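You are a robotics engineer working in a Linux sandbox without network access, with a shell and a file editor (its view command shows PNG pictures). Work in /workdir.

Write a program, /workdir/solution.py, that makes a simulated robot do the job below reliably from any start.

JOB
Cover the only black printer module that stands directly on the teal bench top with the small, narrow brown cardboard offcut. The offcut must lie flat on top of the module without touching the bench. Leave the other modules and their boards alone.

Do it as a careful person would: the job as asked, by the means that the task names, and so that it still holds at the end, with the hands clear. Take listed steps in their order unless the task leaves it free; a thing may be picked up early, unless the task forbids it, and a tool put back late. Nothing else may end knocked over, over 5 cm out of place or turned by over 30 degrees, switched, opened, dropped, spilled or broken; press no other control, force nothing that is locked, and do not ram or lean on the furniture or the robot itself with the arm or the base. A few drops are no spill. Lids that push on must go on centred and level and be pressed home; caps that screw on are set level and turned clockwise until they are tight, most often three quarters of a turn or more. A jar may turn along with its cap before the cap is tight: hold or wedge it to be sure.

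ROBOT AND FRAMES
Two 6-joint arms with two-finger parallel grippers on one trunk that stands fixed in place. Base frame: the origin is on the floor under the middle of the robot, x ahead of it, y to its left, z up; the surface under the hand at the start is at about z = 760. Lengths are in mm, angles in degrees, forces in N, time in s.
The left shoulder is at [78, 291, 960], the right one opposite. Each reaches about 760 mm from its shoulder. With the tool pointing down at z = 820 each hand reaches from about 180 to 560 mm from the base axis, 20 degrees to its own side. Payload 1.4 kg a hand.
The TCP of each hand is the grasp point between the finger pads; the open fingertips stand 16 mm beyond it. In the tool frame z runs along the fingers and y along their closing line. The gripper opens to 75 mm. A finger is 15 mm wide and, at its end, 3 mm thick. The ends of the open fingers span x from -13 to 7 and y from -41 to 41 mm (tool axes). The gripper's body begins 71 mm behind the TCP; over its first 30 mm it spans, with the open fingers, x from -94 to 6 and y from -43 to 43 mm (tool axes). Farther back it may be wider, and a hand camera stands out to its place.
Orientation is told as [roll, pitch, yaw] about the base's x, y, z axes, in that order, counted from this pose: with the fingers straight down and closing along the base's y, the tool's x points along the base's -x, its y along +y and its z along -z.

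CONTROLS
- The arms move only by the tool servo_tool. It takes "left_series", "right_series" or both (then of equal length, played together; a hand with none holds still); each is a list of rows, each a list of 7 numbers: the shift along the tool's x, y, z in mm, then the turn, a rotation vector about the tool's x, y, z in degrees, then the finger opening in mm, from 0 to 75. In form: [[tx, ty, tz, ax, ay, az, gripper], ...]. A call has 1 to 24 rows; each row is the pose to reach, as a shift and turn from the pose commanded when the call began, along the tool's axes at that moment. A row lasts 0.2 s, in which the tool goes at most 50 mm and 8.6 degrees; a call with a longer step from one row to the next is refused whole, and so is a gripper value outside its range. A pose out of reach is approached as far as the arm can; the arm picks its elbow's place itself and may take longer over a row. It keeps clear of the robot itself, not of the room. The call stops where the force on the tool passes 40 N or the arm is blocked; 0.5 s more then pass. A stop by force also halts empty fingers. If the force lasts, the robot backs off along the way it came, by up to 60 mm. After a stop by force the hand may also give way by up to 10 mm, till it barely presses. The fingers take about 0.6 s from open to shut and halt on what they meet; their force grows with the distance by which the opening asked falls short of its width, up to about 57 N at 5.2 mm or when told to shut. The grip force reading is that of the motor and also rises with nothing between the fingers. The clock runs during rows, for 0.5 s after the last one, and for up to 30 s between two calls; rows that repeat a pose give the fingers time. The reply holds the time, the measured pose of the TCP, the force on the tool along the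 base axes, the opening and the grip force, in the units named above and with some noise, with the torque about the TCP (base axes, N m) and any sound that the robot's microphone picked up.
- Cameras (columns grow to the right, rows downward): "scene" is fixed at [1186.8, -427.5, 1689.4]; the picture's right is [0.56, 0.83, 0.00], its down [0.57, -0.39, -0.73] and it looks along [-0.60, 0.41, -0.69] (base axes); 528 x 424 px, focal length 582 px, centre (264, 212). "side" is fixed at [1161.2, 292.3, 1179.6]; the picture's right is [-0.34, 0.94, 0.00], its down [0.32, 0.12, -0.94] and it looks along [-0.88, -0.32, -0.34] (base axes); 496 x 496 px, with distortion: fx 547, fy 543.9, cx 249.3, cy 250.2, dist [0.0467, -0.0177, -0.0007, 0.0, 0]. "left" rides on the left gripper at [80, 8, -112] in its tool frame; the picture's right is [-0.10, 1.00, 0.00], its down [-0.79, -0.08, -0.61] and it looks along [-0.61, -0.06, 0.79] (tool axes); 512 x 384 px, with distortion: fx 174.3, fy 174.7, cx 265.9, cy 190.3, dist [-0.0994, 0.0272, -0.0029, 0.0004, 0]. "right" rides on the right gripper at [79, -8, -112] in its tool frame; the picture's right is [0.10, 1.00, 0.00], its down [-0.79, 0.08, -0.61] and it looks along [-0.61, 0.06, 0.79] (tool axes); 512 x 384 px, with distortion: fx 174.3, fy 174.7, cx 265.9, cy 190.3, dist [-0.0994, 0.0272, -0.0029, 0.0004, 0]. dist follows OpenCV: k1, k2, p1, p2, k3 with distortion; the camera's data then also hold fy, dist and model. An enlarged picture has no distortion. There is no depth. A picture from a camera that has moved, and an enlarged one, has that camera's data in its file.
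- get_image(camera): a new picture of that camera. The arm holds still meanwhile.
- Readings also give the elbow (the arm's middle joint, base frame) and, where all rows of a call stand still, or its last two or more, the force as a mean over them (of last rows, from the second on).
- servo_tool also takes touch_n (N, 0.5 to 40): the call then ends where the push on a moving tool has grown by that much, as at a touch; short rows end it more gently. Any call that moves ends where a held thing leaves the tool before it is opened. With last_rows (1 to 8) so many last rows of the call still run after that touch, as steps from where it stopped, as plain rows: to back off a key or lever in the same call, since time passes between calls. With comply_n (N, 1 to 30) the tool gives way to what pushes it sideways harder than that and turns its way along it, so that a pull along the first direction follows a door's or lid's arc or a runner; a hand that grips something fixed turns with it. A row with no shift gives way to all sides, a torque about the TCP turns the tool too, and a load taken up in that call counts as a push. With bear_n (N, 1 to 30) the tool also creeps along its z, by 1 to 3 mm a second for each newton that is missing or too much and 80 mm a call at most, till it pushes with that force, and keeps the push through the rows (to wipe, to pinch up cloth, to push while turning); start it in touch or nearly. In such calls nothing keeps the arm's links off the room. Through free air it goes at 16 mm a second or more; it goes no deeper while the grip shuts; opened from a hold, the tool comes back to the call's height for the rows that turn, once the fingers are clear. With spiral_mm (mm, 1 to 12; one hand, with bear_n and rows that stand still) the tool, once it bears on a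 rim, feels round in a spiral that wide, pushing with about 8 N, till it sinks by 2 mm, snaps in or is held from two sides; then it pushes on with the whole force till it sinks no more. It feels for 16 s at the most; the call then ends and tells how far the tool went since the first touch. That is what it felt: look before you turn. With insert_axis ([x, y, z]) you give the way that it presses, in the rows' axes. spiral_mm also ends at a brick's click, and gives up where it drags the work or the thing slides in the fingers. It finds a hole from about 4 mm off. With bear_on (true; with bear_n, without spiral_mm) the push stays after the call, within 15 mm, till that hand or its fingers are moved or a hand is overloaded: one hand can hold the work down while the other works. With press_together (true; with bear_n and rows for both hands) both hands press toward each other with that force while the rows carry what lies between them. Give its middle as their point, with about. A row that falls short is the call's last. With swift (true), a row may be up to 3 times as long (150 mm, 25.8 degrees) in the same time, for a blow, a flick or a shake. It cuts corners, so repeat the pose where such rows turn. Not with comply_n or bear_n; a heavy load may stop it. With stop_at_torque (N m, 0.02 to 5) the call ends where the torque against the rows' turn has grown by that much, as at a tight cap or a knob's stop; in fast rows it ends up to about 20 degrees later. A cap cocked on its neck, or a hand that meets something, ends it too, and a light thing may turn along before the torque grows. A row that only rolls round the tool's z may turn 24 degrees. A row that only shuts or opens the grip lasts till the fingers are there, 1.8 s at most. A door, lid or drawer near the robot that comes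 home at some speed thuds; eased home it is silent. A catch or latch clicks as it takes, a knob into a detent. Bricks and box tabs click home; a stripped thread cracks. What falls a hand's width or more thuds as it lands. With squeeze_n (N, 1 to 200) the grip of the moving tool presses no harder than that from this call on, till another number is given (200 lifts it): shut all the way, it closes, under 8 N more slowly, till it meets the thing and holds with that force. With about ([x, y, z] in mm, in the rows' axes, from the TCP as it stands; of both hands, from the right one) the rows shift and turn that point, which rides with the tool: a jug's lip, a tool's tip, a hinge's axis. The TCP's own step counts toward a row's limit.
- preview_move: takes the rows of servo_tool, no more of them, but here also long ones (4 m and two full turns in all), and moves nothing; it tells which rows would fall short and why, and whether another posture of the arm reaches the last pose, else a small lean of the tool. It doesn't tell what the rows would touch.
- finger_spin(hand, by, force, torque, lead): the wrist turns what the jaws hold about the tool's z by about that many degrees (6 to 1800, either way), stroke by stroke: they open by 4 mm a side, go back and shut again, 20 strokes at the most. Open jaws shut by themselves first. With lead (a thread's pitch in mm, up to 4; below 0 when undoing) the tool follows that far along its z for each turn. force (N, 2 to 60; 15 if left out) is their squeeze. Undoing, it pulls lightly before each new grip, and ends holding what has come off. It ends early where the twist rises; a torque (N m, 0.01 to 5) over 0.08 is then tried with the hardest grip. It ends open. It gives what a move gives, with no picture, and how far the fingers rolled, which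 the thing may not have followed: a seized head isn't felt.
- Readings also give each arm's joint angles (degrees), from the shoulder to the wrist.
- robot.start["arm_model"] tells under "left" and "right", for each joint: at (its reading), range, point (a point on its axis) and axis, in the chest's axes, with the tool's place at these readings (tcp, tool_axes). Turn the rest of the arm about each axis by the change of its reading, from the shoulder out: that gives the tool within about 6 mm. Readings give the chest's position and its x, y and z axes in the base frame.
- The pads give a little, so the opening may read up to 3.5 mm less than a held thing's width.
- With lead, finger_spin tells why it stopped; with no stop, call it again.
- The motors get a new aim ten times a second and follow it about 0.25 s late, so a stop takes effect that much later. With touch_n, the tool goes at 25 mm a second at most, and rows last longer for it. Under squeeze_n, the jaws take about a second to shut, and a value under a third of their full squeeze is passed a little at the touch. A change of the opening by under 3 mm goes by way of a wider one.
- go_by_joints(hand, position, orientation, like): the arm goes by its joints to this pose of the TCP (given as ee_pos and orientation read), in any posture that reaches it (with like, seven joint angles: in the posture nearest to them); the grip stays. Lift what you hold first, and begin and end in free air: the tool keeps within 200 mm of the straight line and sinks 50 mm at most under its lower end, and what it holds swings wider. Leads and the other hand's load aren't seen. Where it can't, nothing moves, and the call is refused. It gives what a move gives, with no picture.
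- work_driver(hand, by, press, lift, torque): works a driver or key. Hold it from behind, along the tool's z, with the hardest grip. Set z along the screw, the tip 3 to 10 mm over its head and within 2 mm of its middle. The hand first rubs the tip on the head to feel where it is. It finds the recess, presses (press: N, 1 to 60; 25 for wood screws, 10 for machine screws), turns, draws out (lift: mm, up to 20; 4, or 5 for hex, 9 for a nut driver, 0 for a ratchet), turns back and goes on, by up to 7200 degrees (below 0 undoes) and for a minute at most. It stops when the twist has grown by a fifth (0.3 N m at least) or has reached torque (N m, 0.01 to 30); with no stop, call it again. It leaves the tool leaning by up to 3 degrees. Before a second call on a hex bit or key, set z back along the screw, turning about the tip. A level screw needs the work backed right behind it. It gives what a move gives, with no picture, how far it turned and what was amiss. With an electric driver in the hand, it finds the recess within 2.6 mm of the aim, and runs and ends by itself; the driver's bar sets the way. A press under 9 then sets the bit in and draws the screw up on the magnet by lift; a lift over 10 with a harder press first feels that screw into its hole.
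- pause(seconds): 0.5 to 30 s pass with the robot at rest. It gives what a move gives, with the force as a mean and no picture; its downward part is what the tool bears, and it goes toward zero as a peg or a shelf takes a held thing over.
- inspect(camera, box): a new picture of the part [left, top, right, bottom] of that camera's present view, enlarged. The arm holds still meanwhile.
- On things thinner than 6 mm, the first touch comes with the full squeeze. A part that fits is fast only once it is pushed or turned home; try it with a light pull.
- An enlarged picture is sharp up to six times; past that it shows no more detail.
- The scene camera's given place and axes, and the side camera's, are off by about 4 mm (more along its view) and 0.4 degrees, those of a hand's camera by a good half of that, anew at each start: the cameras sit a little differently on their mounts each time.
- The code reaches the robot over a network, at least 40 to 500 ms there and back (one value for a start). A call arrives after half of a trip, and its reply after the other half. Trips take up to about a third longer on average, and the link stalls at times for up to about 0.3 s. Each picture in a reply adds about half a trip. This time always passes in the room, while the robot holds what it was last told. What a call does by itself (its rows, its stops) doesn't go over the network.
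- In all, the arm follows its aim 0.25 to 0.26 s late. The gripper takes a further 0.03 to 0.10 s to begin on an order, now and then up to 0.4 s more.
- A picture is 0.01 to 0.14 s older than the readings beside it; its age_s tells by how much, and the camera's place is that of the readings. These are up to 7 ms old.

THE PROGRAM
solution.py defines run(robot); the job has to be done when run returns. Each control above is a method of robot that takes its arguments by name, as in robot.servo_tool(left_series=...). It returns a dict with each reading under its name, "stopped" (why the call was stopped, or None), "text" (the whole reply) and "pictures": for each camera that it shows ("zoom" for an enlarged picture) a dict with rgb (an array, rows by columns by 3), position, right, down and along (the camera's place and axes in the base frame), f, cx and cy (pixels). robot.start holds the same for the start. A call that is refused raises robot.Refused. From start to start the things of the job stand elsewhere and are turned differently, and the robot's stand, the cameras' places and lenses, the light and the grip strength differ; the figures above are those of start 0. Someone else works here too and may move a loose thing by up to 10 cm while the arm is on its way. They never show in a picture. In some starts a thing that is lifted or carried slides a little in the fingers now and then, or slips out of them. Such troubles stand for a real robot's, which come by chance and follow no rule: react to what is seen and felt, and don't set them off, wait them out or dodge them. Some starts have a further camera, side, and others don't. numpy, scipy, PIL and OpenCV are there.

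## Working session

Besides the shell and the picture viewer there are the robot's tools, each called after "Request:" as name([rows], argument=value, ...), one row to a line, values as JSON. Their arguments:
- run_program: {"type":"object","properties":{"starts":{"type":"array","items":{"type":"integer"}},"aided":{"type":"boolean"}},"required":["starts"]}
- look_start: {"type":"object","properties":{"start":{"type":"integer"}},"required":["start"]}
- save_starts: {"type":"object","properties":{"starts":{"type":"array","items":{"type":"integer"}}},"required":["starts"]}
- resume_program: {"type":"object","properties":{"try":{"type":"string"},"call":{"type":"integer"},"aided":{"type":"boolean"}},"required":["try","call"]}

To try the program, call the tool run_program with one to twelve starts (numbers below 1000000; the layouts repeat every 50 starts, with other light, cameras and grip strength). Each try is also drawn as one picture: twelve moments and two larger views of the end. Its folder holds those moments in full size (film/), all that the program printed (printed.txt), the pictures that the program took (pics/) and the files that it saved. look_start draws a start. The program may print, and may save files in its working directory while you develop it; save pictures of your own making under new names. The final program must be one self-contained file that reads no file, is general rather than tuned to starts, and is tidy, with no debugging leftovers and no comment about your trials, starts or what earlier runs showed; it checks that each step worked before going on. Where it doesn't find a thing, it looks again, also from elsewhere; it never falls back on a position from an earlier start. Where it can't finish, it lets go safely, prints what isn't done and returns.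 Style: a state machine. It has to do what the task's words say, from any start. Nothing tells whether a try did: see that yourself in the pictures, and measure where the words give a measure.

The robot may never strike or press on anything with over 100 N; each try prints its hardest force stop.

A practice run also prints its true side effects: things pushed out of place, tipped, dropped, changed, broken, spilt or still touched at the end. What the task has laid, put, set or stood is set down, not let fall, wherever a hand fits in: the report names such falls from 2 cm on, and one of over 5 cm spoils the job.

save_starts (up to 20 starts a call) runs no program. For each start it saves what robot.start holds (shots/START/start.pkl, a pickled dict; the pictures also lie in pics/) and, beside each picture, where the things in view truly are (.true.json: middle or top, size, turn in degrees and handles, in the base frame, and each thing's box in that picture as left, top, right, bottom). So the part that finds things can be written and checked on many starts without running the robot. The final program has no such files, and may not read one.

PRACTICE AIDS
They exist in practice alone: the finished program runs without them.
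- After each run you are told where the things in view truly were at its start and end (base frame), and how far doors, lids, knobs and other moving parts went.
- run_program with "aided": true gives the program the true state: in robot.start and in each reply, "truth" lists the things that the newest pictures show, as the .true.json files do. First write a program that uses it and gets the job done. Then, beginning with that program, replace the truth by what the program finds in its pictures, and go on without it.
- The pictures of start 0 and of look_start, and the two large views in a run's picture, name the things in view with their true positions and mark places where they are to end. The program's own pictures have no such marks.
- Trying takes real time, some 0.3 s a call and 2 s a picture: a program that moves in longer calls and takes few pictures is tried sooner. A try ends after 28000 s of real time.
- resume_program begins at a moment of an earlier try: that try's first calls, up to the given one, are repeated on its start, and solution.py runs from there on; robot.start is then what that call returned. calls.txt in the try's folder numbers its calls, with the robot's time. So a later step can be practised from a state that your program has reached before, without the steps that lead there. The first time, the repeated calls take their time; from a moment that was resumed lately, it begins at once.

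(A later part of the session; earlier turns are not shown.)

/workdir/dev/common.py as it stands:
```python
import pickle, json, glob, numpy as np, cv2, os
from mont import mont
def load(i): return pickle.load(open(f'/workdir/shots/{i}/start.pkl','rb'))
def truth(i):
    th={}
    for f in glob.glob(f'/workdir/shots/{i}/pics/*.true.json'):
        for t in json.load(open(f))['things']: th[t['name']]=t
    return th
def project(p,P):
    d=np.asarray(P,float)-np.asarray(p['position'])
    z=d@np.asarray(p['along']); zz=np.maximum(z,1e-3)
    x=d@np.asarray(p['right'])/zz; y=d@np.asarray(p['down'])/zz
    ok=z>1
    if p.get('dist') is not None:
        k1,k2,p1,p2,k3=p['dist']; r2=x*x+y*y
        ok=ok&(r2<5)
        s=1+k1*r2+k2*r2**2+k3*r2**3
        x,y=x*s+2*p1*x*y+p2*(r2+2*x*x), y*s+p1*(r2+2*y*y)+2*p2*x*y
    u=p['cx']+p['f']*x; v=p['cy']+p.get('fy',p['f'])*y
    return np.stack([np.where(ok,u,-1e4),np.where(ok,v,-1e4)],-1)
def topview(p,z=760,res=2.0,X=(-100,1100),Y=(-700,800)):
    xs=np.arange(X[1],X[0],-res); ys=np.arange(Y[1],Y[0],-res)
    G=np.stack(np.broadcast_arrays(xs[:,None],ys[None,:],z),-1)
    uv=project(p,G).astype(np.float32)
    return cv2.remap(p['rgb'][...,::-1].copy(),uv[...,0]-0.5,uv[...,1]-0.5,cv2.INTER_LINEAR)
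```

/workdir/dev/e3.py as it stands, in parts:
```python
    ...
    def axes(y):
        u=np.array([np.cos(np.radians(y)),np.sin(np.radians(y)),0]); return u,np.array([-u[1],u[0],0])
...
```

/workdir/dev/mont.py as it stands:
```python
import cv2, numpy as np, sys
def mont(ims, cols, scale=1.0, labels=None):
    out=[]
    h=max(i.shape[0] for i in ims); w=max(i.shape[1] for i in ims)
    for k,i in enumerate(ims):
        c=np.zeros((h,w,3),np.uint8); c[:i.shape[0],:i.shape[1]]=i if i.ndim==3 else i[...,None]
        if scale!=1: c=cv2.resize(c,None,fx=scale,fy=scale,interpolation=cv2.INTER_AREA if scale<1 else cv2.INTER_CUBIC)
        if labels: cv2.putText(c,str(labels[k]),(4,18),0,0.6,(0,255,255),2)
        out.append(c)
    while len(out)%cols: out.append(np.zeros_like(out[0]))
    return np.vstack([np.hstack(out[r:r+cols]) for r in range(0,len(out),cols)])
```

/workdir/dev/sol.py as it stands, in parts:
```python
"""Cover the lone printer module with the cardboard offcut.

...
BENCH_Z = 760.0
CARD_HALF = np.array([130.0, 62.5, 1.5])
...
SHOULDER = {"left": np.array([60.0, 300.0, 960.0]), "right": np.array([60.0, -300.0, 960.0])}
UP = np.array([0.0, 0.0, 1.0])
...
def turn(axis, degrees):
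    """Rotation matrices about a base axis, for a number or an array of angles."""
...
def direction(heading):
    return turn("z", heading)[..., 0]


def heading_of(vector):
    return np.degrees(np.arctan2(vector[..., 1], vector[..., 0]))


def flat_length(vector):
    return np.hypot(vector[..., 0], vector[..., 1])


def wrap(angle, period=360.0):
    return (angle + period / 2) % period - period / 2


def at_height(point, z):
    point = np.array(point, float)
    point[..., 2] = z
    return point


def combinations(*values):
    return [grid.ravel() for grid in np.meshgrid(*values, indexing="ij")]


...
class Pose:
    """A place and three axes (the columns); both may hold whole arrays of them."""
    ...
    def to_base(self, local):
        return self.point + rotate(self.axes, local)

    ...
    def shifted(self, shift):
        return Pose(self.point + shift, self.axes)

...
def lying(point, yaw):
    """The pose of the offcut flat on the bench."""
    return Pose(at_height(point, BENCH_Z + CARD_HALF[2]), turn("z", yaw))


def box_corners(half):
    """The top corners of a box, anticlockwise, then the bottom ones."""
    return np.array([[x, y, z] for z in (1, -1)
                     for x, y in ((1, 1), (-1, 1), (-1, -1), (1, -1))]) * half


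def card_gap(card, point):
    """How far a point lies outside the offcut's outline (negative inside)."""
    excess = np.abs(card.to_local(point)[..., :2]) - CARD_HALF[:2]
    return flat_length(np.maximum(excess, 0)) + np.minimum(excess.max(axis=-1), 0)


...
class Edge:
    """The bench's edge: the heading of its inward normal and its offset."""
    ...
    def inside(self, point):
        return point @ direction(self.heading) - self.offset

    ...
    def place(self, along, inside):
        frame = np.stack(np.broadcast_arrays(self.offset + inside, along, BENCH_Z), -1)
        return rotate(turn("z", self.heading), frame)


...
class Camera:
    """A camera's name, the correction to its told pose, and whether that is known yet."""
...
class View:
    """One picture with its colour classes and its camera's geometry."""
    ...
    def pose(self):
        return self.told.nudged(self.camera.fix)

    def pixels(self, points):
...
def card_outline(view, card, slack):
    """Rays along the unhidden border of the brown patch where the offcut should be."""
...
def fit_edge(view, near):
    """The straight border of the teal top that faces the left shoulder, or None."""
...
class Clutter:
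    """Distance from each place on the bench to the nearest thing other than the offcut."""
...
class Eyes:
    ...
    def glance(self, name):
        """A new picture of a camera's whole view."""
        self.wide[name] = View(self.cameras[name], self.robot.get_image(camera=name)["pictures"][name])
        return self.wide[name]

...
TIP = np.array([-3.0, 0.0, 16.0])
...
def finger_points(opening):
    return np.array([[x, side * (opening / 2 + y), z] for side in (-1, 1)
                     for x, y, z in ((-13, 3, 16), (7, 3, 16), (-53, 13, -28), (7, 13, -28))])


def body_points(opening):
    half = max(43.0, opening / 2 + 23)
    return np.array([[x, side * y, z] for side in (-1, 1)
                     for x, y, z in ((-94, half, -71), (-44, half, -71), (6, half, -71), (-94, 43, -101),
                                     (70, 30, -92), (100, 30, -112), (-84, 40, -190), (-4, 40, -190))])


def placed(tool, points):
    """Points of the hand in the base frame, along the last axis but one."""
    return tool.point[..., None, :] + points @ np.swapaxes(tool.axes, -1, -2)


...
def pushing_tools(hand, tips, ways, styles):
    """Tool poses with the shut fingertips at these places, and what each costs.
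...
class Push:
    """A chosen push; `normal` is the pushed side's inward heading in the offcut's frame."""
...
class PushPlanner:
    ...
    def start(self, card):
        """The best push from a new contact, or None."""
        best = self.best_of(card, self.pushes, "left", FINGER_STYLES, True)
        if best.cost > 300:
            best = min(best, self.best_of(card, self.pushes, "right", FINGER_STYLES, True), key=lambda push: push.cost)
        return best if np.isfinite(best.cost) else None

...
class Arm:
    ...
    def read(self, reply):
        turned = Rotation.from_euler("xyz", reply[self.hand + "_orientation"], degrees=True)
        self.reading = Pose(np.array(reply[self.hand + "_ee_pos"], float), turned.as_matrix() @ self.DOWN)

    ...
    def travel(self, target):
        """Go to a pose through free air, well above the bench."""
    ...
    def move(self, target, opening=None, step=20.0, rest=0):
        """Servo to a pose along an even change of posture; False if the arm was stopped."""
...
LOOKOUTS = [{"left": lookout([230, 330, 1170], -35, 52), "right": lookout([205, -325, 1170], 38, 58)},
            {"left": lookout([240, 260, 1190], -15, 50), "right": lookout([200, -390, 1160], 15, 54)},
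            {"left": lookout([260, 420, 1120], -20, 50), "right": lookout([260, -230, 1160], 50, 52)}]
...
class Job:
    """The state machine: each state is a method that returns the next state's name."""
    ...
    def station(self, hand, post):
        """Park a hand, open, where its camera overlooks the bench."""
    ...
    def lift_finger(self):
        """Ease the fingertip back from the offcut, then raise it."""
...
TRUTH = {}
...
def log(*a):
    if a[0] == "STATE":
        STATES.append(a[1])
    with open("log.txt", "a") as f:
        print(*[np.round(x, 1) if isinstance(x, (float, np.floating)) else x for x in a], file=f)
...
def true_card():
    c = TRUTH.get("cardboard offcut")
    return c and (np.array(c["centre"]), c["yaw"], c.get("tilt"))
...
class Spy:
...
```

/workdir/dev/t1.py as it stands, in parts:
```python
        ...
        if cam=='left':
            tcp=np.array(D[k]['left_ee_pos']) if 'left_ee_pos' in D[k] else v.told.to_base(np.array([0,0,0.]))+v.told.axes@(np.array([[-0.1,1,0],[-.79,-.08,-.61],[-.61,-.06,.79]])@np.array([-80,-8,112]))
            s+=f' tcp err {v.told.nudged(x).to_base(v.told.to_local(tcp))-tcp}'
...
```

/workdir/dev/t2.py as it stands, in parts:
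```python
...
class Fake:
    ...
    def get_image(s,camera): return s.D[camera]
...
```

View /workdir/dev/m.png

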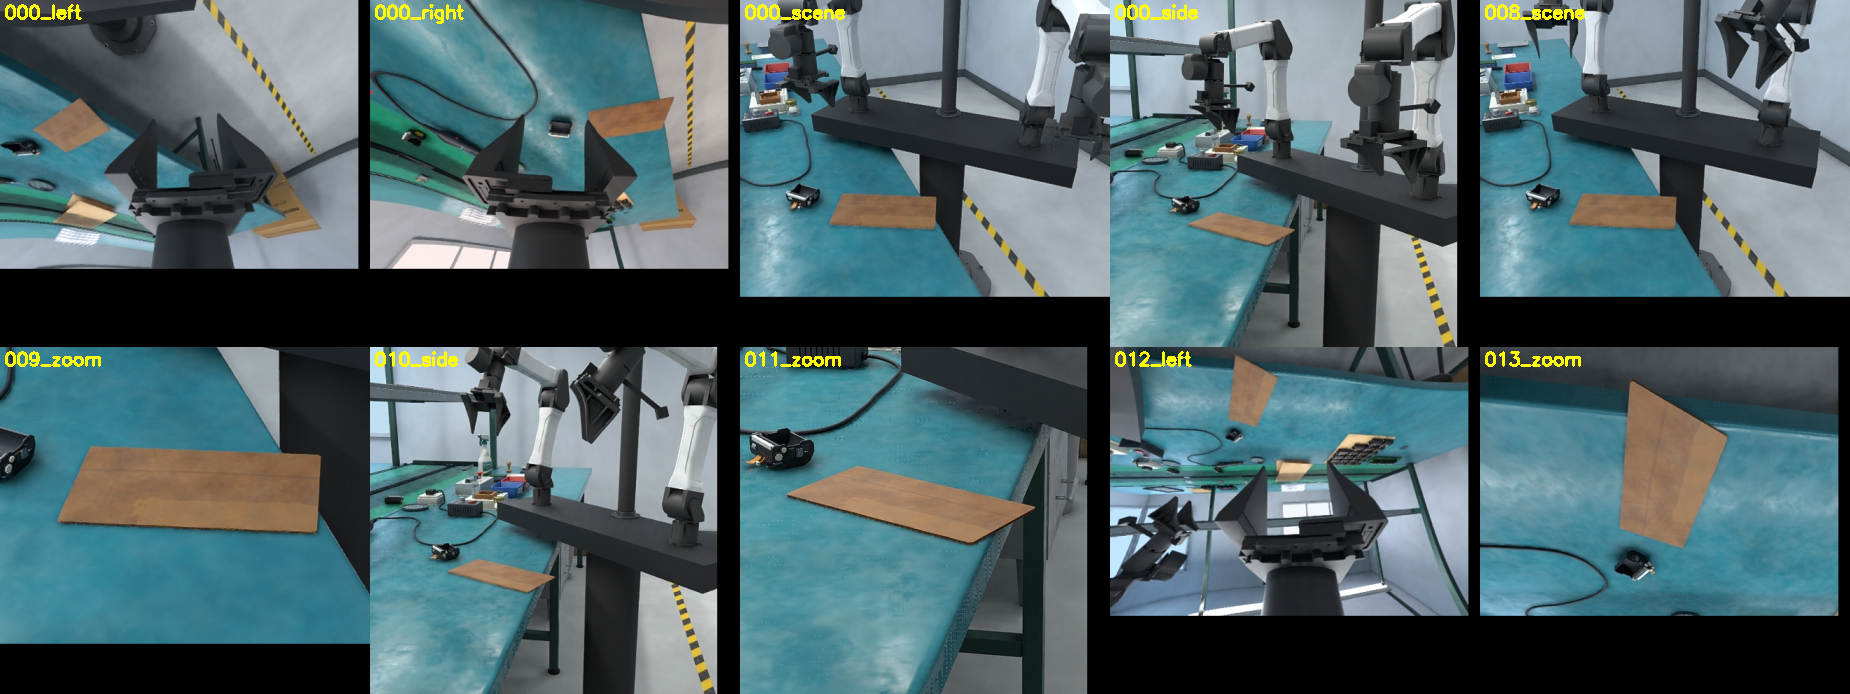

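```bash
cd /workdir/dev; cat > e6.py <<'E'

def run(robot):
    robot = Spy(robot); job = Job(robot); arm = job.arms["left"]
    job.station("right", LOOKOUTS[0]["right"])
    rng = np.random.default_rng(int(abs(robot.start["left_ee_pos"][0] * 10)))
    def look():
        robot.get_image(camera="scene"); c = true_card(); return lying(c[0], c[1])
    card = look(); m = TRUTH["printer module"]["centre"]
    home = np.array([560., 90, 761.5]); styles = np.column_stack(combinations([0, 10, 20, 30, 42], [-8, 0, 8, 16, 24], [-80, -40, 0, 40, 80]))
    for trial in range(26):
        for _ in range(3000):
            n = rng.choice([0, 90, 180, -90]); way = direction(card.yaw + n)
            contact = at_height(card.point - way * (130 if n in (0, 180) else 62.5), BENCH_Z); tip = contact - 22 * way
            st = styles[rng.integers(len(styles))]
            tool, cost = pushing_tools("left", tip, way, st); end, cost2 = pushing_tools("left", tip + 100 * way, way, st)
            pts = np.vstack([finger_points(0), body_points(0)]); P = placed(tool, pts)
            clear = np.maximum(flat_length(P - m) - 70, P[:, 2] - 805).min()
            slope = placed(tool, finger_points(0)[[2, 3, 6, 7]]) - tip; over = (slope @ way / slope[:, 2]).max()
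            if np.isfinite(cost + cost2) and clear > 0 and flat_length(card.point + 50 * way - home) < max(65, flat_length(card.point - home) - 10) and tip @ direction(-45) > OFF + 25 and (card.point + 70 * way) @ direction(-45) > OFF + 50 and rng.random() < (1 if over < .8 else .25): break
        else: break
        lagz = rng.choice([10, 15, 20])
        arm.travel(tool.shifted(130 * UP)); arm.move(tool.shifted(25 * UP), opening=0); arm.move(tool.shifted(-18 * UP), step=6)
        z0 = arm.reading.to_base(TIP)[2]; out = []
        for k in range(3):
            t = at_height(arm.command.to_base(TIP) + (45 if k == 0 else 28) * way, z0 - lagz)
            arm.move(pushing_tools("left", t, way, st)[0], step=8)
            card = look(); out.append((round(float(card_gap(card, arm.reading.to_base(TIP)))), round(float((arm.command.to_base(TIP) - arm.reading.to_base(TIP)) @ way)), round(float(arm.reading.to_base(TIP)[2] - z0), 1)))
        f = tool.axes[:, 2]; give = 1 - f[2] ** 2 + 1.3 * f[2] * (f @ way)
        with open("exp.txt", "a") as fh: print(repr((st.tolist(), int(lagz), round(float(wrap(heading_of(way) - heading_of(tip - SHOULDER["left"])))), round(float(over), 2), round(float(give), 2), round(float(heading_of(tool.axes.T @ way))), out)), file=fh)
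        job.stroke = Push("left", st, 0, tip, way, 0, 0, True); job.touching = True; job.lift_finger(); card = look()
OFF = 230
E
cat sol.py e6.py > ../solution.py
```

```text
(no output)
```

Request:
run_program(starts=[18,7,1], aided=true)

```text
start 18: the program ran to its end; ended at 58 s after 43 calls; force stops 0; side effects: none; picture: runs/013_start18/film.png
truly, at the start (base frame, mm): cardboard offcut middle [630.0, 87.0, 761.0], turned -153.0 degrees; printer module middle [624.0, -191.0, 776.0], turned 179.0 degrees; screwdriver cord middle [367.0, -491.0, 766.0]
truly, at the end (base frame, mm): cardboard offcut middle [516.0, 107.0, 761.0], turned -155.0 degrees; printer module middle [624.0, -191.0, 776.0], turned 179.0 degrees; screwdriver cord middle [367.0, -491.0, 766.0]

start 7: the program ran to its end; ended at 4 s after 4 calls; force stops 0; side effects: none; picture: runs/013_start7/film.png
truly, at the start (base frame, mm): cardboard offcut middle [696.0, 142.0, 761.0], turned -172.0 degrees; printer module middle [749.0, -178.0, 776.0], turned -106.0 degrees; screwdriver cord middle [438.0, -491.0, 766.0]
truly, at the end (base frame, mm): cardboard offcut middle [696.0, 142.0, 761.0], turned -172.0 degrees; printer module middle [749.0, -178.0, 776.0], turned -106.0 degrees; screwdriver cord middle [438.0, -491.0, 766.0]

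start 1: the program ran to its end; ended at 22 s after 17 calls; force stops 1, the hardest at 40 N; side effects: none; picture: runs/013_start1/film.png
truly, at the start (base frame, mm): cardboard offcut middle [620.0, 172.0, 761.0], turned 110.0 degrees; printer module middle [581.0, -198.0, 776.0], turned -82.0 degrees; small module board middle [591.0, -197.0, 761.0], turned -82.0 degrees; screwdriver cord middle [402.0, -456.0, 766.0]
truly, at the end (base frame, mm): cardboard offcut middle [554.0, 151.0, 761.0], turned 107.0 degrees; printer module middle [581.0, -198.0, 776.0], turned -82.0 degrees; small module board middle [591.0, -197.0, 761.0], turned -82.0 degrees; screwdriver cord middle [402.0, -456.0, 766.0]
```

```bash
cd /workdir/dev; cat ../runs/013*/exp.txt; grep -h "stopped\|force" ../runs/013_start1/log.txt | cut -c1-300; tail -9 ../runs/013_start1/log.txt | cut -c1-170
python3 - <<'E'
s=open('e6.py').read()
s=s.replace("for _ in range(3000):","for tries in range(6000):").replace("max(65, flat_length(card.point - home) - 10)","max(65, flat_length(card.point - home) - 10) + tries / 20")
s=s.replace("home = np.array([560., 90, 761.5])","OFF = fit_edge(job.eyes.glance('scene'), card.point).inside(card.point); OFF = card.point @ direction(-45) - OFF; home = Edge(-45, OFF).place(470., 150.)")
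open('e6.py','w').write(s)
E
cat sol.py e6.py > ../solution.py
```

```text
([30, 16, 80], 10, -151, 2.04, 1.11, 44, [(8, 16, 2.9), (7, 17, 3.4), (7, 18, 3.5)])
([30, 16, 80], 10, 142, 2.78, 1.07, 125, [(3, 13, 1.2), (2, 14, 1.8), (2, 14, 2.1)])
([30, 16, 80], 15, -146, 1.97, 1.09, 39, [(10, 17, 0.6), (-9, 15, 2.3), (-37, 14, 1.8)])
([30, 8, 80], 15, -146, 1.42, 0.91, 40, [(9, 22, 0.8), (8, 21, 0.9), (9, 22, 0.9)])
   move left 18.2 [617.1 166.9 778.1] lag [0. 0. 0. 0. 0. 0.] F [-3.6, 0.3, 2.3] j [ 11.1  49.9  98.2 -14.8  96.5  75.4] stopped in row 3 (left hand): the force on the tool passed its limit at 40 N (the readings are from after the stop); the commanded pose is now the measured one 
   move right 3.1 [ 306.  -246.9 1116.9] lag [ 0.8 -0.2 -0.5 -0.1 -0.4 -0.2] F [-1.2, 0.1, -2.9] j [  6.2 -14.3  86.9  79.   74.1 -27.6]  
   move left 8.3 [689.4 197.4 805.2] lag [ 1.9 -0.4  9.5 -0.1 -0.6 -0.1] F [1.8, -0.5, 2.9] j [ 6.9 58.9 70.9  5.2 95.5 75.7]  
   move left 10.7 [691.7 197.4 773.8] lag [ 4.2 -0.4 21.1 -0.3 -1.2 -0.1] F [-9.4, 0.8, 5.8] j [ 6.8 63.1 71.2  0.1 95.5 75.8]  
   move left 12.7 [660.3 186.6 776.2] lag [15.2  3.9 12.1 -0.6 -3.5  1.3] F [10.1, 0.8, -2.0] j [ 8.5 56.5 85.9 -9.9 96.7 76.2]  
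   move left 14.6 [634.8 177.2 776.7] lag [16.   3.8 12.6 -0.5 -3.5  1.6] F [5.3, 0.3, -2.2] j [ 10.   52.4  94.1 -13.9  97.3  76.3]  
   move left 16.5 [609.  168.  776.9] lag [16.5  4.  12.8 -0.6 -3.4  1.5] F [6.0, -0.4, -1.7] j [ 11.5  48.8 101.5 -17.5  97.6  76.1]  
   move left 18.2 [617.1 166.9 778.1] lag [0. 0. 0. 0. 0. 0.] F [-3.6, 0.3, 2.3] j [ 11.1  49.9  98.2 -14.8  96.5  75.4] stopped in row 3 (left hand): the force on the to
   move left 19.9 [618.8 170.8 808. ] lag [ -5.8   1.2 -15.1   0.6   1.8   0.1] F [-0.3, -0.2, -3.2] j [10.7 45.9 95.5 -6.3 96.5 75.1]  
   move left 21.6 [621.4 170.8 894.3] lag [ -3.2   1.2 -15.7   0.7   1.8   0.1] F [-0.1, -0.1, -3.2] j [10.6 36.9 89.2  9.1 96.5 75. ]  
```

Request:
run_program(starts=[18,7,1,16], aided=true)

```text
start 18: the program ran to its end; ended at 165 s after 122 calls; force stops 8, the hardest at 40 N; side effects: none; picture: runs/014_start18/film.png
truly, at the start (base frame, mm): cardboard offcut middle [630.0, 87.0, 761.0], turned -153.0 degrees; printer module middle [624.0, -191.0, 776.0], turned 179.0 degrees; screwdriver cord middle [367.0, -491.0, 766.0]
truly, at the end (base frame, mm): cardboard offcut middle [799.0, 177.0, 761.0], turned -145.0 degrees; printer module middle [624.0, -191.0, 776.0], turned 179.0 degrees; printer module middle [1084.0, 175.0, 779.0], turned 45.0 degrees; screwdriver cord middle [367.0, -491.0, 766.0]; printer module middle [1094.0, 280.0, 779.0], turned 48.0 degrees; printer module middle [1131.0, 126.0, 779.0], turned 42.0 degrees

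start 7: the program ran to its end; ended at 41 s after 31 calls; force stops 0; side effects: none; picture: runs/014_start7/film.png
truly, at the start (base frame, mm): cardboard offcut middle [696.0, 142.0, 761.0], turned -172.0 degrees; printer module middle [749.0, -178.0, 776.0], turned -106.0 degrees; screwdriver cord middle [438.0, -491.0, 766.0]
truly, at the end (base frame, mm): cardboard offcut middle [711.0, 24.0, 761.0], turned -176.0 degrees; printer module middle [749.0, -178.0, 776.0], turned -106.0 degrees; small module board middle [759.0, -181.0, 761.0], turned -106.0 degrees; screwdriver cord middle [438.0, -491.0, 766.0]

start 1: the program ran to its end; ended at 76 s after 57 calls; force stops 0; side effects: none; picture: runs/014_start1/film.png
truly, at the start (base frame, mm): cardboard offcut middle [620.0, 172.0, 761.0], turned 110.0 degrees; printer module middle [581.0, -198.0, 776.0], turned -82.0 degrees; small module board middle [591.0, -197.0, 761.0], turned -82.0 degrees; screwdriver cord middle [402.0, -456.0, 766.0]
truly, at the end (base frame, mm): cardboard offcut middle [493.0, 137.0, 761.0], turned 101.0 degrees; printer module middle [581.0, -198.0, 776.0], turned -82.0 degrees; small module board middle [591.0, -197.0, 761.0], turned -82.0 degrees; screwdriver cord middle [402.0, -456.0, 766.0]

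start 16: the program ran to its end; ended at 411 s after 343 calls; force stops 6, the hardest at 40 N; side effects: none; picture: runs/014_start16/film.png
truly, at the start (base frame, mm): cardboard offcut middle [576.0, 168.0, 761.0], turned -179.0 degrees; printer module middle [717.0, -179.0, 776.0], turned -43.0 degrees; screwdriver cord middle [402.0, -456.0, 766.0]; small module board middle [724.0, -172.0, 761.0], turned -43.0 degrees
truly, at the end (base frame, mm): cardboard offcut middle [610.0, 97.0, 761.0], turned 170.0 degrees; printer module middle [717.0, -179.0, 776.0], turned -43.0 degrees; small module board middle [724.0, -172.0, 761.0], turned -43.0 degrees; screwdriver cord middle [402.0, -456.0, 766.0]; screw tray middle [808.0, -336.0, 767.0], turned -135.0 degrees
```

```bash
cd /workdir/dev; cat ../runs/014*/exp.txt | sort -t, -k6 -n | awk '{print}' | python3 -c "
import sys
R=[eval(l) for l in sys.stdin]; R.sort(key=lambda r:r[3])
for r in R: print(r[0],'lag',r[1],'rel',r[2],'over',r[3],'give',r[4],'face',r[5],r[6],'RIDE' if r[6][2][0]<r[6][0][0]-10 and r[6][2][0]<-5 else '')
"; grep -h -B1 "stopped" ../runs/014*/log.txt | cut -c1-150 | head -40
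```

```text
[42, -8, -80] lag 10 rel 55 over -0.21 give 0.09 face 34 [(12, 0, 1.1), (-10, -1, 3.4), (-35, -2, 3.6)] RIDE
[42, -8, -80] lag 10 rel 55 over -0.21 give 0.09 face 34 [(9, 0, 0.6), (-17, -2, 2.9), (-38, 0, 3.2)] RIDE
[42, -8, -80] lag 10 rel 56 over -0.21 give 0.1 face 34 [(-9, -1, 3.3), (-29, 0, 3.6), (-51, 0, 4.1)] RIDE
[42, -8, -80] lag 10 rel 56 over -0.21 give 0.1 face 34 [(3, 0, 0.5), (-20, -1, 3.0), (-43, -1, 3.1)] RIDE
[42, -8, -80] lag 20 rel 56 over -0.21 give 0.1 face 34 [(10, 0, 0.7), (-1, 0, 0.9), (-22, -3, 2.6)] RIDE
[42, -8, -80] lag 15 rel 56 over -0.2 give 0.1 face 33 [(13, 0, 0.3), (-2, 2, 1.0), (-15, -4, 2.6)] RIDE
[42, -8, 80] lag 10 rel -74 over -0.01 give 0.21 face -19 [(1, 3, 1.9), (0, 4, 3.1), (-24, 1, 4.2)] RIDE
[42, -8, 80] lag 15 rel -82 over 0.06 give 0.27 face -13 [(22, 0, 2.8), (12, 0, 3.3), (9, 0, 3.4)] 
[42, -8, 80] lag 10 rel -83 over 0.07 give 0.28 face -13 [(13, 0, 7.7), (8, 10, 1.9), (6, 21, 2.4)] 
[42, 0, 40] lag 20 rel -75 over 0.26 give 0.28 face -61 [(0, 4, 1.7), (-1, 13, 1.7), (-2, 12, 1.7)] 
[30, -8, -80] lag 20 rel 107 over 0.37 give 0.25 face -7 [(13, 36, 0.9), (22, 0, 2.8), (15, 20, -0.0)] 
[30, 8, 80] lag 10 rel -84 over 0.4 give 0.34 face -17 [(4, 5, 3.7), (5, 14, 1.5), (4, 13, 1.8)] 
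[42, 0, 0] lag 15 rel -86 over 0.4 give 0.4 face -93 [(-3, 20, 1.4), (-3, 6, 2.5), (-4, 7, 2.9)] 
[20, 8, 80] lag 15 rel -83 over 0.41 give 0.24 face -18 [(11, 34, 0.6), (4, 30, 0.8), (3, 27, 0.8)] 
[30, 0, 40] lag 20 rel -90 over 0.42 give 0.25 face -50 [(4, 19, 1.0), (4, 15, 1.4), (2, 24, 1.5)] 
[42, 0, 80] lag 10 rel -93 over 0.42 give 0.48 face -8 [(7, 16, 1.9), (6, 13, 2.1), (9, 0, 3.2)] 
[20, 8, 0] lag 15 rel -84 over 0.44 give 0.25 face -97 [(4, 27, -0.5), (-3, 12, -0.2), (-4, 11, 0.4)] 
[30, 8, 0] lag 10 rel -81 over 0.44 give 0.31 face -99 [(-2, 12, 0.8), (-4, 6, 1.2), (-4, 8, 1.4)] 
[30, -8, -80] lag 10 rel 113 over 0.45 give 0.29 face -12 [(13, 26, 1.8), (11, 29, 1.4), (11, 26, 1.3)] 
[42, -8, 80] lag 10 rel 55 over 0.55 give 0.1 face -166 [(-12, 3, 2.2), (-36, 0, 3.1), (-58, 0, 3.5)] RIDE
[20, 24, -80] lag 10 rel 41 over 0.58 give 0.27 face 60 [(13, 36, 0.9), (9, 22, 0.7), (6, 22, 0.7)] 
[30, 0, -80] lag 20 rel 112 over 0.64 give 0.46 face -9 [(14, 37, 2.2), (16, 38, 1.6), (12, 36, 1.6)] 
[30, 16, 80] lag 10 rel -89 over 0.64 give 0.59 face -15 [(5, 8, 2.8), (5, 9, 1.5), (4, 9, 1.5)] 
[30, 0, 40] lag 15 rel 117 over 0.67 give 0.51 face 106 [(6, 29, 2.5), (3, 25, 1.8), (1, 22, 1.9)] 
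[42, -8, 80] lag 10 rel 60 over 0.67 give 0.12 face -170 [(13, 0, 5.0), (0, 0, 1.0), (-24, -1, 3.1)] RIDE
[42, 24, 0] lag 15 rel 61 over 0.7 give 0.42 face 120 [(4, 27, 0.2), (-5, 7, 0.3), (-5, 4, 0.4)] 
[42, -8, 40] lag 10 rel 118 over 0.73 give 0.59 face 106 [(5, 20, 2.6), (2, 17, 2.5), (2, 16, 1.9)] 
[30, 16, 0] lag 20 rel -86 over 0.75 give 0.55 face -97 [(2, 25, -0.4), (-4, 17, -0.9), (-4, 20, -1.0)] 
[42, -8, 0] lag 15 rel 114 over 0.76 give 0.55 face 69 [(13, 36, 2.6), (8, 30, 2.6), (8, 33, 2.2)] 
[42, -8, 40] lag 10 rel 120 over 0.77 give 0.6 face 104 [(5, 28, 2.5), (4, 14, 2.1), (3, 14, 2.0)] 
[42, 0, 40] lag 10 rel 109 over 0.8 give 0.66 face 116 [(5, 28, 2.2), (0, 18, 1.7), (0, 16, 1.6)] 
[30, -8, 80] lag 10 rel -155 over 0.84 give 0.54 face 52 [(10, 21, 0.6), (10, 22, 1.1), (9, 22, 0.8)] 
[42, 8, -40] lag 20 rel -79 over 1.0 give 0.43 face -141 [(17, 40, -1.1), (-27, 21, 3.3), (-53, 19, 3.5)] RIDE
[10, 16, 80] lag 20 rel -151 over 1.01 give 0.67 face 50 [(10, 33, 1.3), (9, 30, 0.8), (9, 32, 0.9)] 
[30, -8, 80] lag 10 rel 115 over 1.2 give 0.31 face 146 [(7, 24, 2.1), (-2, 21, 3.3), (-22, 21, 4.2)] RIDE
[30, -8, 80] lag 15 rel 119 over 1.2 give 0.33 face 143 [(6, 29, 1.4), (-1, 24, 2.7), (-17, 25, 4.4)] RIDE
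[30, 16, -40] lag 20 rel -80 over 1.37 give 0.47 face -143 [(7, 30, -1.7), (-1, 25, -1.7), (-3, 22, -0.9)] 
[20, 8, -80] lag 15 rel -82 over 1.63 give 0.23 face -179 [(-2, 18, -0.3), (-2, 14, 0.4), (-3, 15, 0.7)] 
[30, 16, 80] lag 10 rel -151 over 2.04 give 1.11 face 44 [(8, 16, 2.7), (7, 17, 3.4), (7, 18, 3.1)] 
[42, 8, 80] lag 15 rel 114 over 2.93 give 0.87 face 155 [(6, 18, 1.6), (3, 19, 1.7), (2, 17, 1.7)] 
[30, 16, 80] lag 20 rel 116 over 3.33 give 0.88 face 151 [(6, 26, 1.4), (4, 23, 1.5), (3, 23, 1.3)] 
   move left 119.5 [572.9 234.3 779.2] lag [ 4.3  0.3 25.6 -1.2 -1.7 -1.2] F [-11.9, 2.9, 12.8] j [ -2.2  45.2 110.2 -19.   74.7  75.8]  
   move left 121.2 [581.5 225.4 786.6] lag [0. 0. 0. 0. 0. 0.] F [1.0, 0.1, -0.8] j [ -0.6  44.9 109.4 -19.8  76.7  76.3] stopped in row 6 (left hand)
--
   move left 226.8 [584.2 207.6 780.3] lag [ 4.7  3.  26.8 -1.2 -1.9 -0.6] F [-11.7, 4.0, 12.0] j [  0.9  47.  106.2 -17.4  75.2  76.3]  
   move left 228.2 [588.3 204.7 783. ] lag [0. 0. 0. 0. 0. 0.] F [-0.4, 0.7, 0.6] j [  1.5  47.1 105.4 -17.2  76.   76.4] stopped in row 4 (left hand)
   move left 230.2 [595.6 193.8 783.5] lag [0. 0. 0. 0. 0. 0.] F [0.2, 1.3, -0.6] j [  2.9  48.1 102.8 -15.6  76.9  76.6] stopped in row 5 (left hand)
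   move left 232.2 [602.6 180.4 783.6] lag [0. 0. 0. 0. 0. 0.] F [1.4, 0.7, -0.5] j [  4.4  49.4  99.9 -14.1  77.4  76.8] stopped in row 5 (left hand)
--
   move left 356.2 [612.4 177.7 783.2] lag [ 9.1 10.6 11.7  0.9 -2.   2. ] F [-3.1, 2.8, 3.5] j [ 7.7 49.1 96.9 -9.7 88.4 76.4]  
   move left 357.9 [610.2 159.  784.3] lag [0. 0. 0. 0. 0. 0.] F [0.9, 1.1, 0.2] j [ 9.5 49.3 96.6 -9.9 88.1 76.3] stopped in row 4 (left hand): the f
--
   move left 370.3 [585.8  20.8 779. ] lag [ -2.  -34.8  20.4  -3.5  -1.5  -3.4] F [0.9, -7.4, 4.2] j [ 34.4  61.5  65.9  22.   98.5 -75.4]  
   move left 371.5 [592.5  31.6 780.9] lag [0. 0. 0. 0. 0. 0.] F [1.5, -0.9, -0.1] j [ 33.3  61.3  66.1  21.6  98.8 -75.5] stopped in row 3 (left hand
--
   move left 11.0 [483.3  17.4 761.6] lag [ 1.1 -3.1  9.3 -0.3 -0.6 -0.3] F [-3.3, 2.5, 5.6] j [ 30.3  44.2 117.5 -28.9  94.   75.2]  
   move left 12.4 [493.5  17.3 766.4] lag [0. 0. 0. 0. 0. 0.] F [-0.7, -0.1, 0.0] j [ 29.1  44.9 116.3 -29.7  92.3  75.6] stopped in row 4 (left hand)
   move left 14.4 [506.1  22.2 762.6] lag [0. 0. 0. 0. 0. 0.] F [0.7, -0.8, 0.5] j [ 28.   46.3 113.  -26.7  92.4  75.4] stopped in row 4 (left hand):
--
   move left 47.2 [554.7  54.2 762.9] lag [ 0.9 -0.7 10.1 -0.6 -0.7  0.3] F [-3.8, 1.5, 4.4] j [ 34.3  52.1 102.4 -21.3 101.6 -76.9]  
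   move left 48.9 [574.3  57.1 763.3] lag [0. 0. 0. 0. 0. 0.] F [0.2, 0.7, -0.8] j [ 32.7  54.3  97.8 -19.5 101.  -77.3] stopped in row 5 (left hand):
--
   move left 64.3 [566.9  56.9 763. ] lag [ 1.8  0.5 10.2 -0.3 -0.4  0.4] F [-3.1, 2.6, 4.4] j [ 33.3  53.5  99.  -18.7 101.5 -77. ]  
   move left 65.8 [579.7  54.6 763.5] lag [0. 0. 0. 0. 0. 0.] F [0.9, 0.3, -0.5] j [ 32.8  55.3  95.4 -17.9 101.7 -77.1] stopped in row 5 (left hand):
   move left 67.8 [594.4  51.8 763.6] lag [0. 0. 0. 0. 0. 0.] F [-0.5, 0.2, -0.1] j [ 32.1  57.4  91.2 -16.5 101.1 -77.5] stopped in row 5 (left hand)
--
   move left 82.4 [576.8  58.1 763.2] lag [ 1.4  1.  10.3 -0.2 -0.6  0.7] F [-2.9, 1.9, 3.7] j [ 32.7  54.7  96.1 -17.2 101.8 -77. ]  
   move left 83.8 [586.7  56.  763.4] lag [0. 0. 0. 0. 0. 0.] F [-0.3, 0.4, -0.4] j [ 32.3  56.2  93.4 -16.6 101.6 -77.4] stopped in row 4 (left hand)
--
   move left 100.0 [606.   70.4 762.9] lag [ 2.5  1.  10.1 -0.4 -0.8  0.7] F [-2.6, 2.2, 5.1] j [ 30.1  58.1  89.1 -14.  101.4 -77.2]  
   move left 101.3 [614.3  70.1 763.9] lag [0. 0. 0. 0. 0. 0.] F [0.5, -1.1, 0.2] j [ 29.6  59.2  86.8 -13.3 101.2 -77.6] stopped in row 4 (left hand)
--
   move left 136.7 [633.5  78.9 763.5] lag [ 1.3 -0.7 10.7 -0.4 -0.5  0. ] F [-4.5, 3.6, 3.7] j [ 27.9  61.8  80.6  -9.  100.7 -77.8]  
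   move left 138.1 [646.5  80.7 763.9] lag [0. 0. 0. 0. 0. 0.] F [0.1, -0.1, -0.4] j [ 27.2  63.7  76.7  -7.9 100.5 -77.9] stopped in row 4 (left hand
```

```bash
cd /workdir/dev
cat >> common.py <<'E'
def pics(run):
    d=glob.glob(f'/workdir/runs/{run}*')[0]; out={}
    for f in sorted(glob.glob(d+'/pics/*.png')):
        k=os.path.basename(f)[:-4]; j=f[:-4]+'.json'
        if not os.path.exists(j): j=d+'/pics/000_'+k.split('_')[1]+'.json'
        p=json.load(open(j)); p['rgb']=cv2.imread(f)[...,::-1].copy(); out[k]=p
    return out
E
python3 - <<'E'
import sys; sys.path.insert(0,'/workdir/dev')
from sol import *
import common,re,glob
ims=[]
for run,c,yaw in (('012_start2',[409,1,761],110),('012_start12',[692,214,761],35),('012_start0',[470,135,761],-15)):
    P=common.pics(run); ks=[k for k in P if 8<=int(k[:3])<=30]; print(ks, list(P['009_zoom'].keys()))
    card=lying(c,yaw)
    v=View(Camera('right',np.zeros(6)),P['015_zoom']); un=0.12*np.linalg.norm(card.point-v.pose.point)
    rays=card_outline(v,card,37+un); im=v.rgb[...,::-1].copy()
    for p in v.pixels(v.pose.point+rays@v.pose.axes.T*100): cv2.circle(im,tuple(int(x) for x in p),1,(0,0,255),-1)
    for p in v.pixels(card.to_base(box_corners(CARD_HALF))): cv2.circle(im,tuple(int(x) for x in p),3,(0,255,0),-1)
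    ims.append(im)
    k=[k for k in ks if 'right' in k][-1]; v=View(Camera('right',np.zeros(6)),P[k]); ims.append(v.rgb[...,::-1].copy())
    cl=Clutter(v,card,Edge(-45,180)); ims.append(cv2.resize(cv2.cvtColor(np.uint8(np.clip(cl.distance*3,0,255))[::-1,::-1].T.copy(),cv2.COLOR_GRAY2BGR),(384,384)))
cv2.imwrite('/workdir/dev/m.png',common.mont(ims,3,0.9,['']*9))
# gyration
rows=[]
for f in glob.glob('/workdir/runs/01[12]_*'):
    L=open(f+('/log.txt' if '012' in f else '/printed.txt')).read().split('\n'); prev=None
    for a,b in zip(L,L[1:]):
        if a.startswith('   card'):
            m=re.match(r'\s+card \[(.*?)\] \S+ \((.*?)\)',a)
            if not m: continue
            p=np.array(m[1].split(),float); y=float(m[2].split(',')[2])+135
            if b.startswith('   tip') and prev:
                t=np.array(b.split('[')[1].strip(']').split(),float); d=(p-prev[0])@turn('z',y)
                if np.hypot(*d[:2])>15 and abs(card_gap(Pose(np.zeros(3),np.eye(3)),t))<12: rows.append((np.cross(t,d)[2],np.radians(wrap(y-prev[1],180))))
            prev=(p,y)
r=np.array(rows); print(len(r),'c',np.sqrt(r[:,0]@r[:,0]/(r[:,0]@r[:,1])), np.round(np.c_[np.degrees(r[:,0]/135**2),np.degrees(r[:,1])],1).tolist())
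E
```

```text
['008_scene', '009_zoom', '010_side', '011_zoom', '012_left', '013_zoom', '014_right', '015_zoom', '017_scene', '018_left', '019_zoom', '020_zoom', '021_zoom', '022_scene', '023_right', '028_zoom', '029_zoom', '030_zoom'] ['position', 'right', 'down', 'along', 'f', 'cx', 'cy', 'age_s', 'rgb']
['008_scene', '009_zoom', '010_side', '011_zoom', '012_left', '014_zoom', '015_right', '016_zoom', '017_scene', '018_left', '019_zoom', '020_zoom', '021_zoom', '022_zoom', '023_right', '028_zoom', '029_zoom'] ['position', 'right', 'down', 'along', 'f', 'cx', 'cy', 'age_s', 'rgb']Traceback (most recent call last):
  File "<stdin>", line 8, in <module>
KeyError: '015_zoom'
```

View /workdir/dev/m.png

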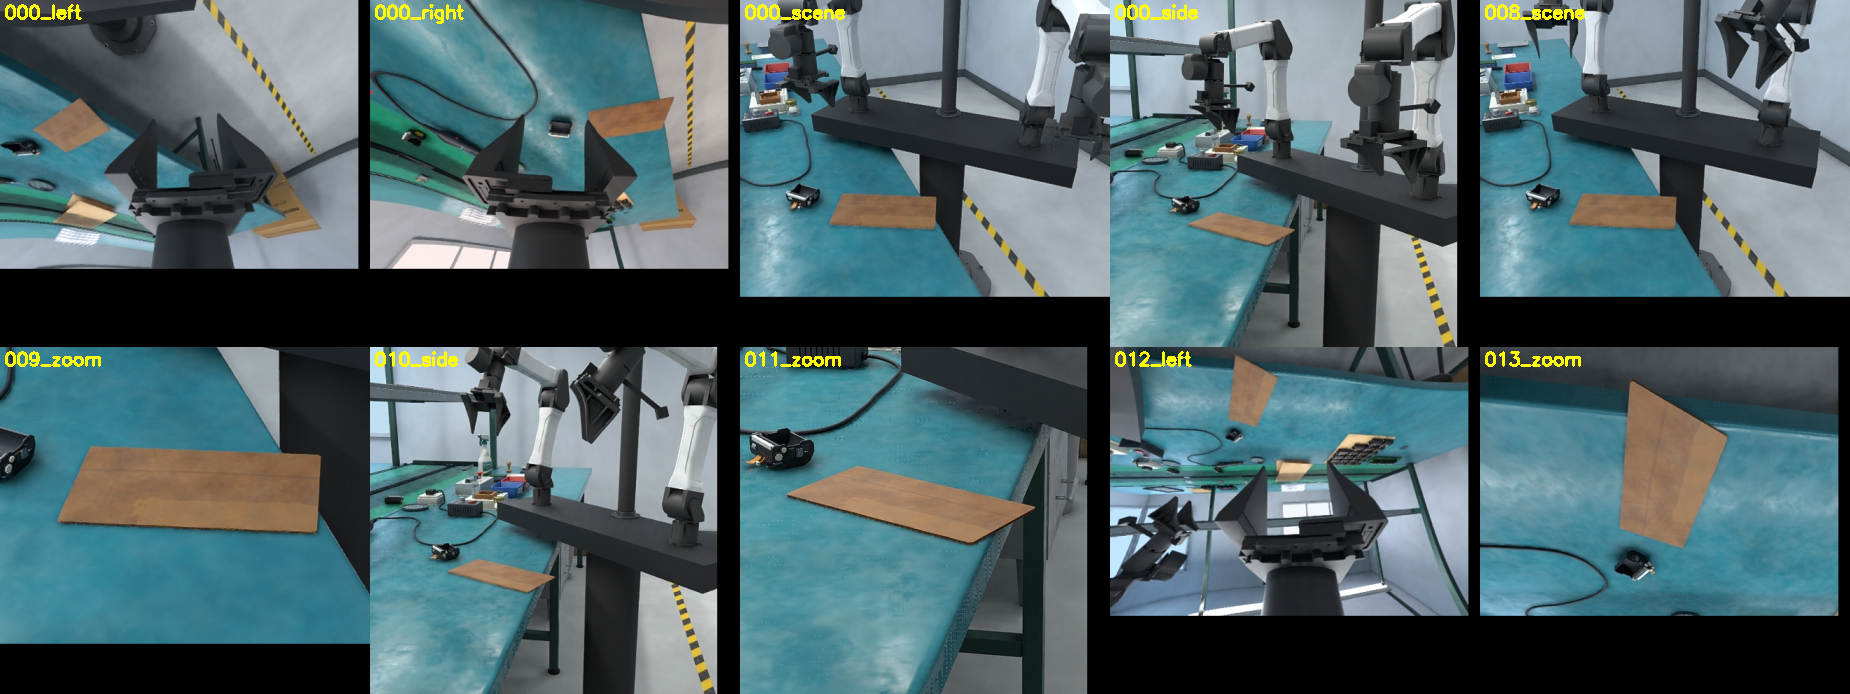

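```bash
cd /workdir/dev; cat > t6.py <<'E'
from sol import *
import common,re,glob
ims=[]
for run,c,yaw in (('012_start2',[409,1,761],110),('012_start12',[692,214,761],35),('012_start0',[470,135,761],-15)):
    P=common.pics(run); ks=[k for k in P if 8<=int(k[:3])<=30]
    card=lying(c,yaw); kz=ks[1+ks.index([k for k in ks if 'right' in k][0])]
    v=View(Camera('right',np.zeros(6)),P[kz]); un=0.12*np.linalg.norm(card.point-v.pose.point)
    rays=card_outline(v,card,37+un); im=v.rgb[...,::-1].copy()
    for p in v.pixels(v.pose.point+rays@v.pose.axes.T*100): cv2.circle(im,tuple(int(x) for x in p),1,(0,0,255),-1)
    for p in v.pixels(card.to_base(box_corners(CARD_HALF))): cv2.circle(im,tuple(int(x) for x in p),3,(0,255,0),-1)
    ims.append(im)
    k=[k for k in ks if 'right' in k][-1]; v=View(Camera('right',np.zeros(6)),P[k]); ims.append(v.rgb[...,::-1].copy())
    cl=Clutter(v,card,Edge(-45,180)); ims.append(cv2.resize(cv2.cvtColor(np.uint8(np.clip(cl.distance*3,0,255))[::-1,::-1].T.copy(),cv2.COLOR_GRAY2BGR),(384,384)))
cv2.imwrite('/workdir/dev/m.png',common.mont(ims,3,0.9,['']*9))
rows=[]
for f in glob.glob('/workdir/runs/01[12]_*'):
    L=open(f+('/log.txt' if '012' in f else '/printed.txt')).read().split('\n'); prev=None
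    for a,b in zip(L,L[1:]):
        if a.startswith('   card'):
            m=re.match(r'\s+card \[(.*?)\] \S+ \((.*?)\)',a)
            if not m: continue
            p=np.array(m[1].split(),float); y=float(m[2].split(',')[2])+135
            if b.startswith('   tip') and prev:
                t=np.array(b.split('[')[1].strip(']').split(),float); d=(p-prev[0])@turn('z',y)
                if np.hypot(*d[:2])>15 and abs(card_gap(Pose(np.zeros(3),np.eye(3)),t))<12: rows.append((np.cross(t,d)[2],np.radians(wrap(y-prev[1],180))))
            prev=(p,y)
r=np.array(rows); print(len(r), np.round(np.c_[np.degrees(r[:,0]/135**2),np.degrees(r[:,1])],1).tolist())
E
python3 t6.py
```

```text
27 [[1.1, 3.0], [4.2, 6.0], [3.4, 7.0], [5.5, 11.0], [2.4, 7.0], [3.4, 10.0], [6.2, 1.0], [-2.7, -7.0], [3.8, 1.0], [4.7, 2.0], [0.4, 3.0], [1.2, 1.0], [0.6, 2.0], [1.5, 0.0], [3.0, -1.0], [3.4, -2.0], [4.3, -4.0], [5.4, -3.0], [1.9, -4.0], [6.3, -12.0], [9.8, -3.0], [6.6, -7.0], [-1.6, -1.0], [-2.8, -5.0], [-2.3, -1.0], [-1.4, 0.0], [-2.0, 0.0]]
```

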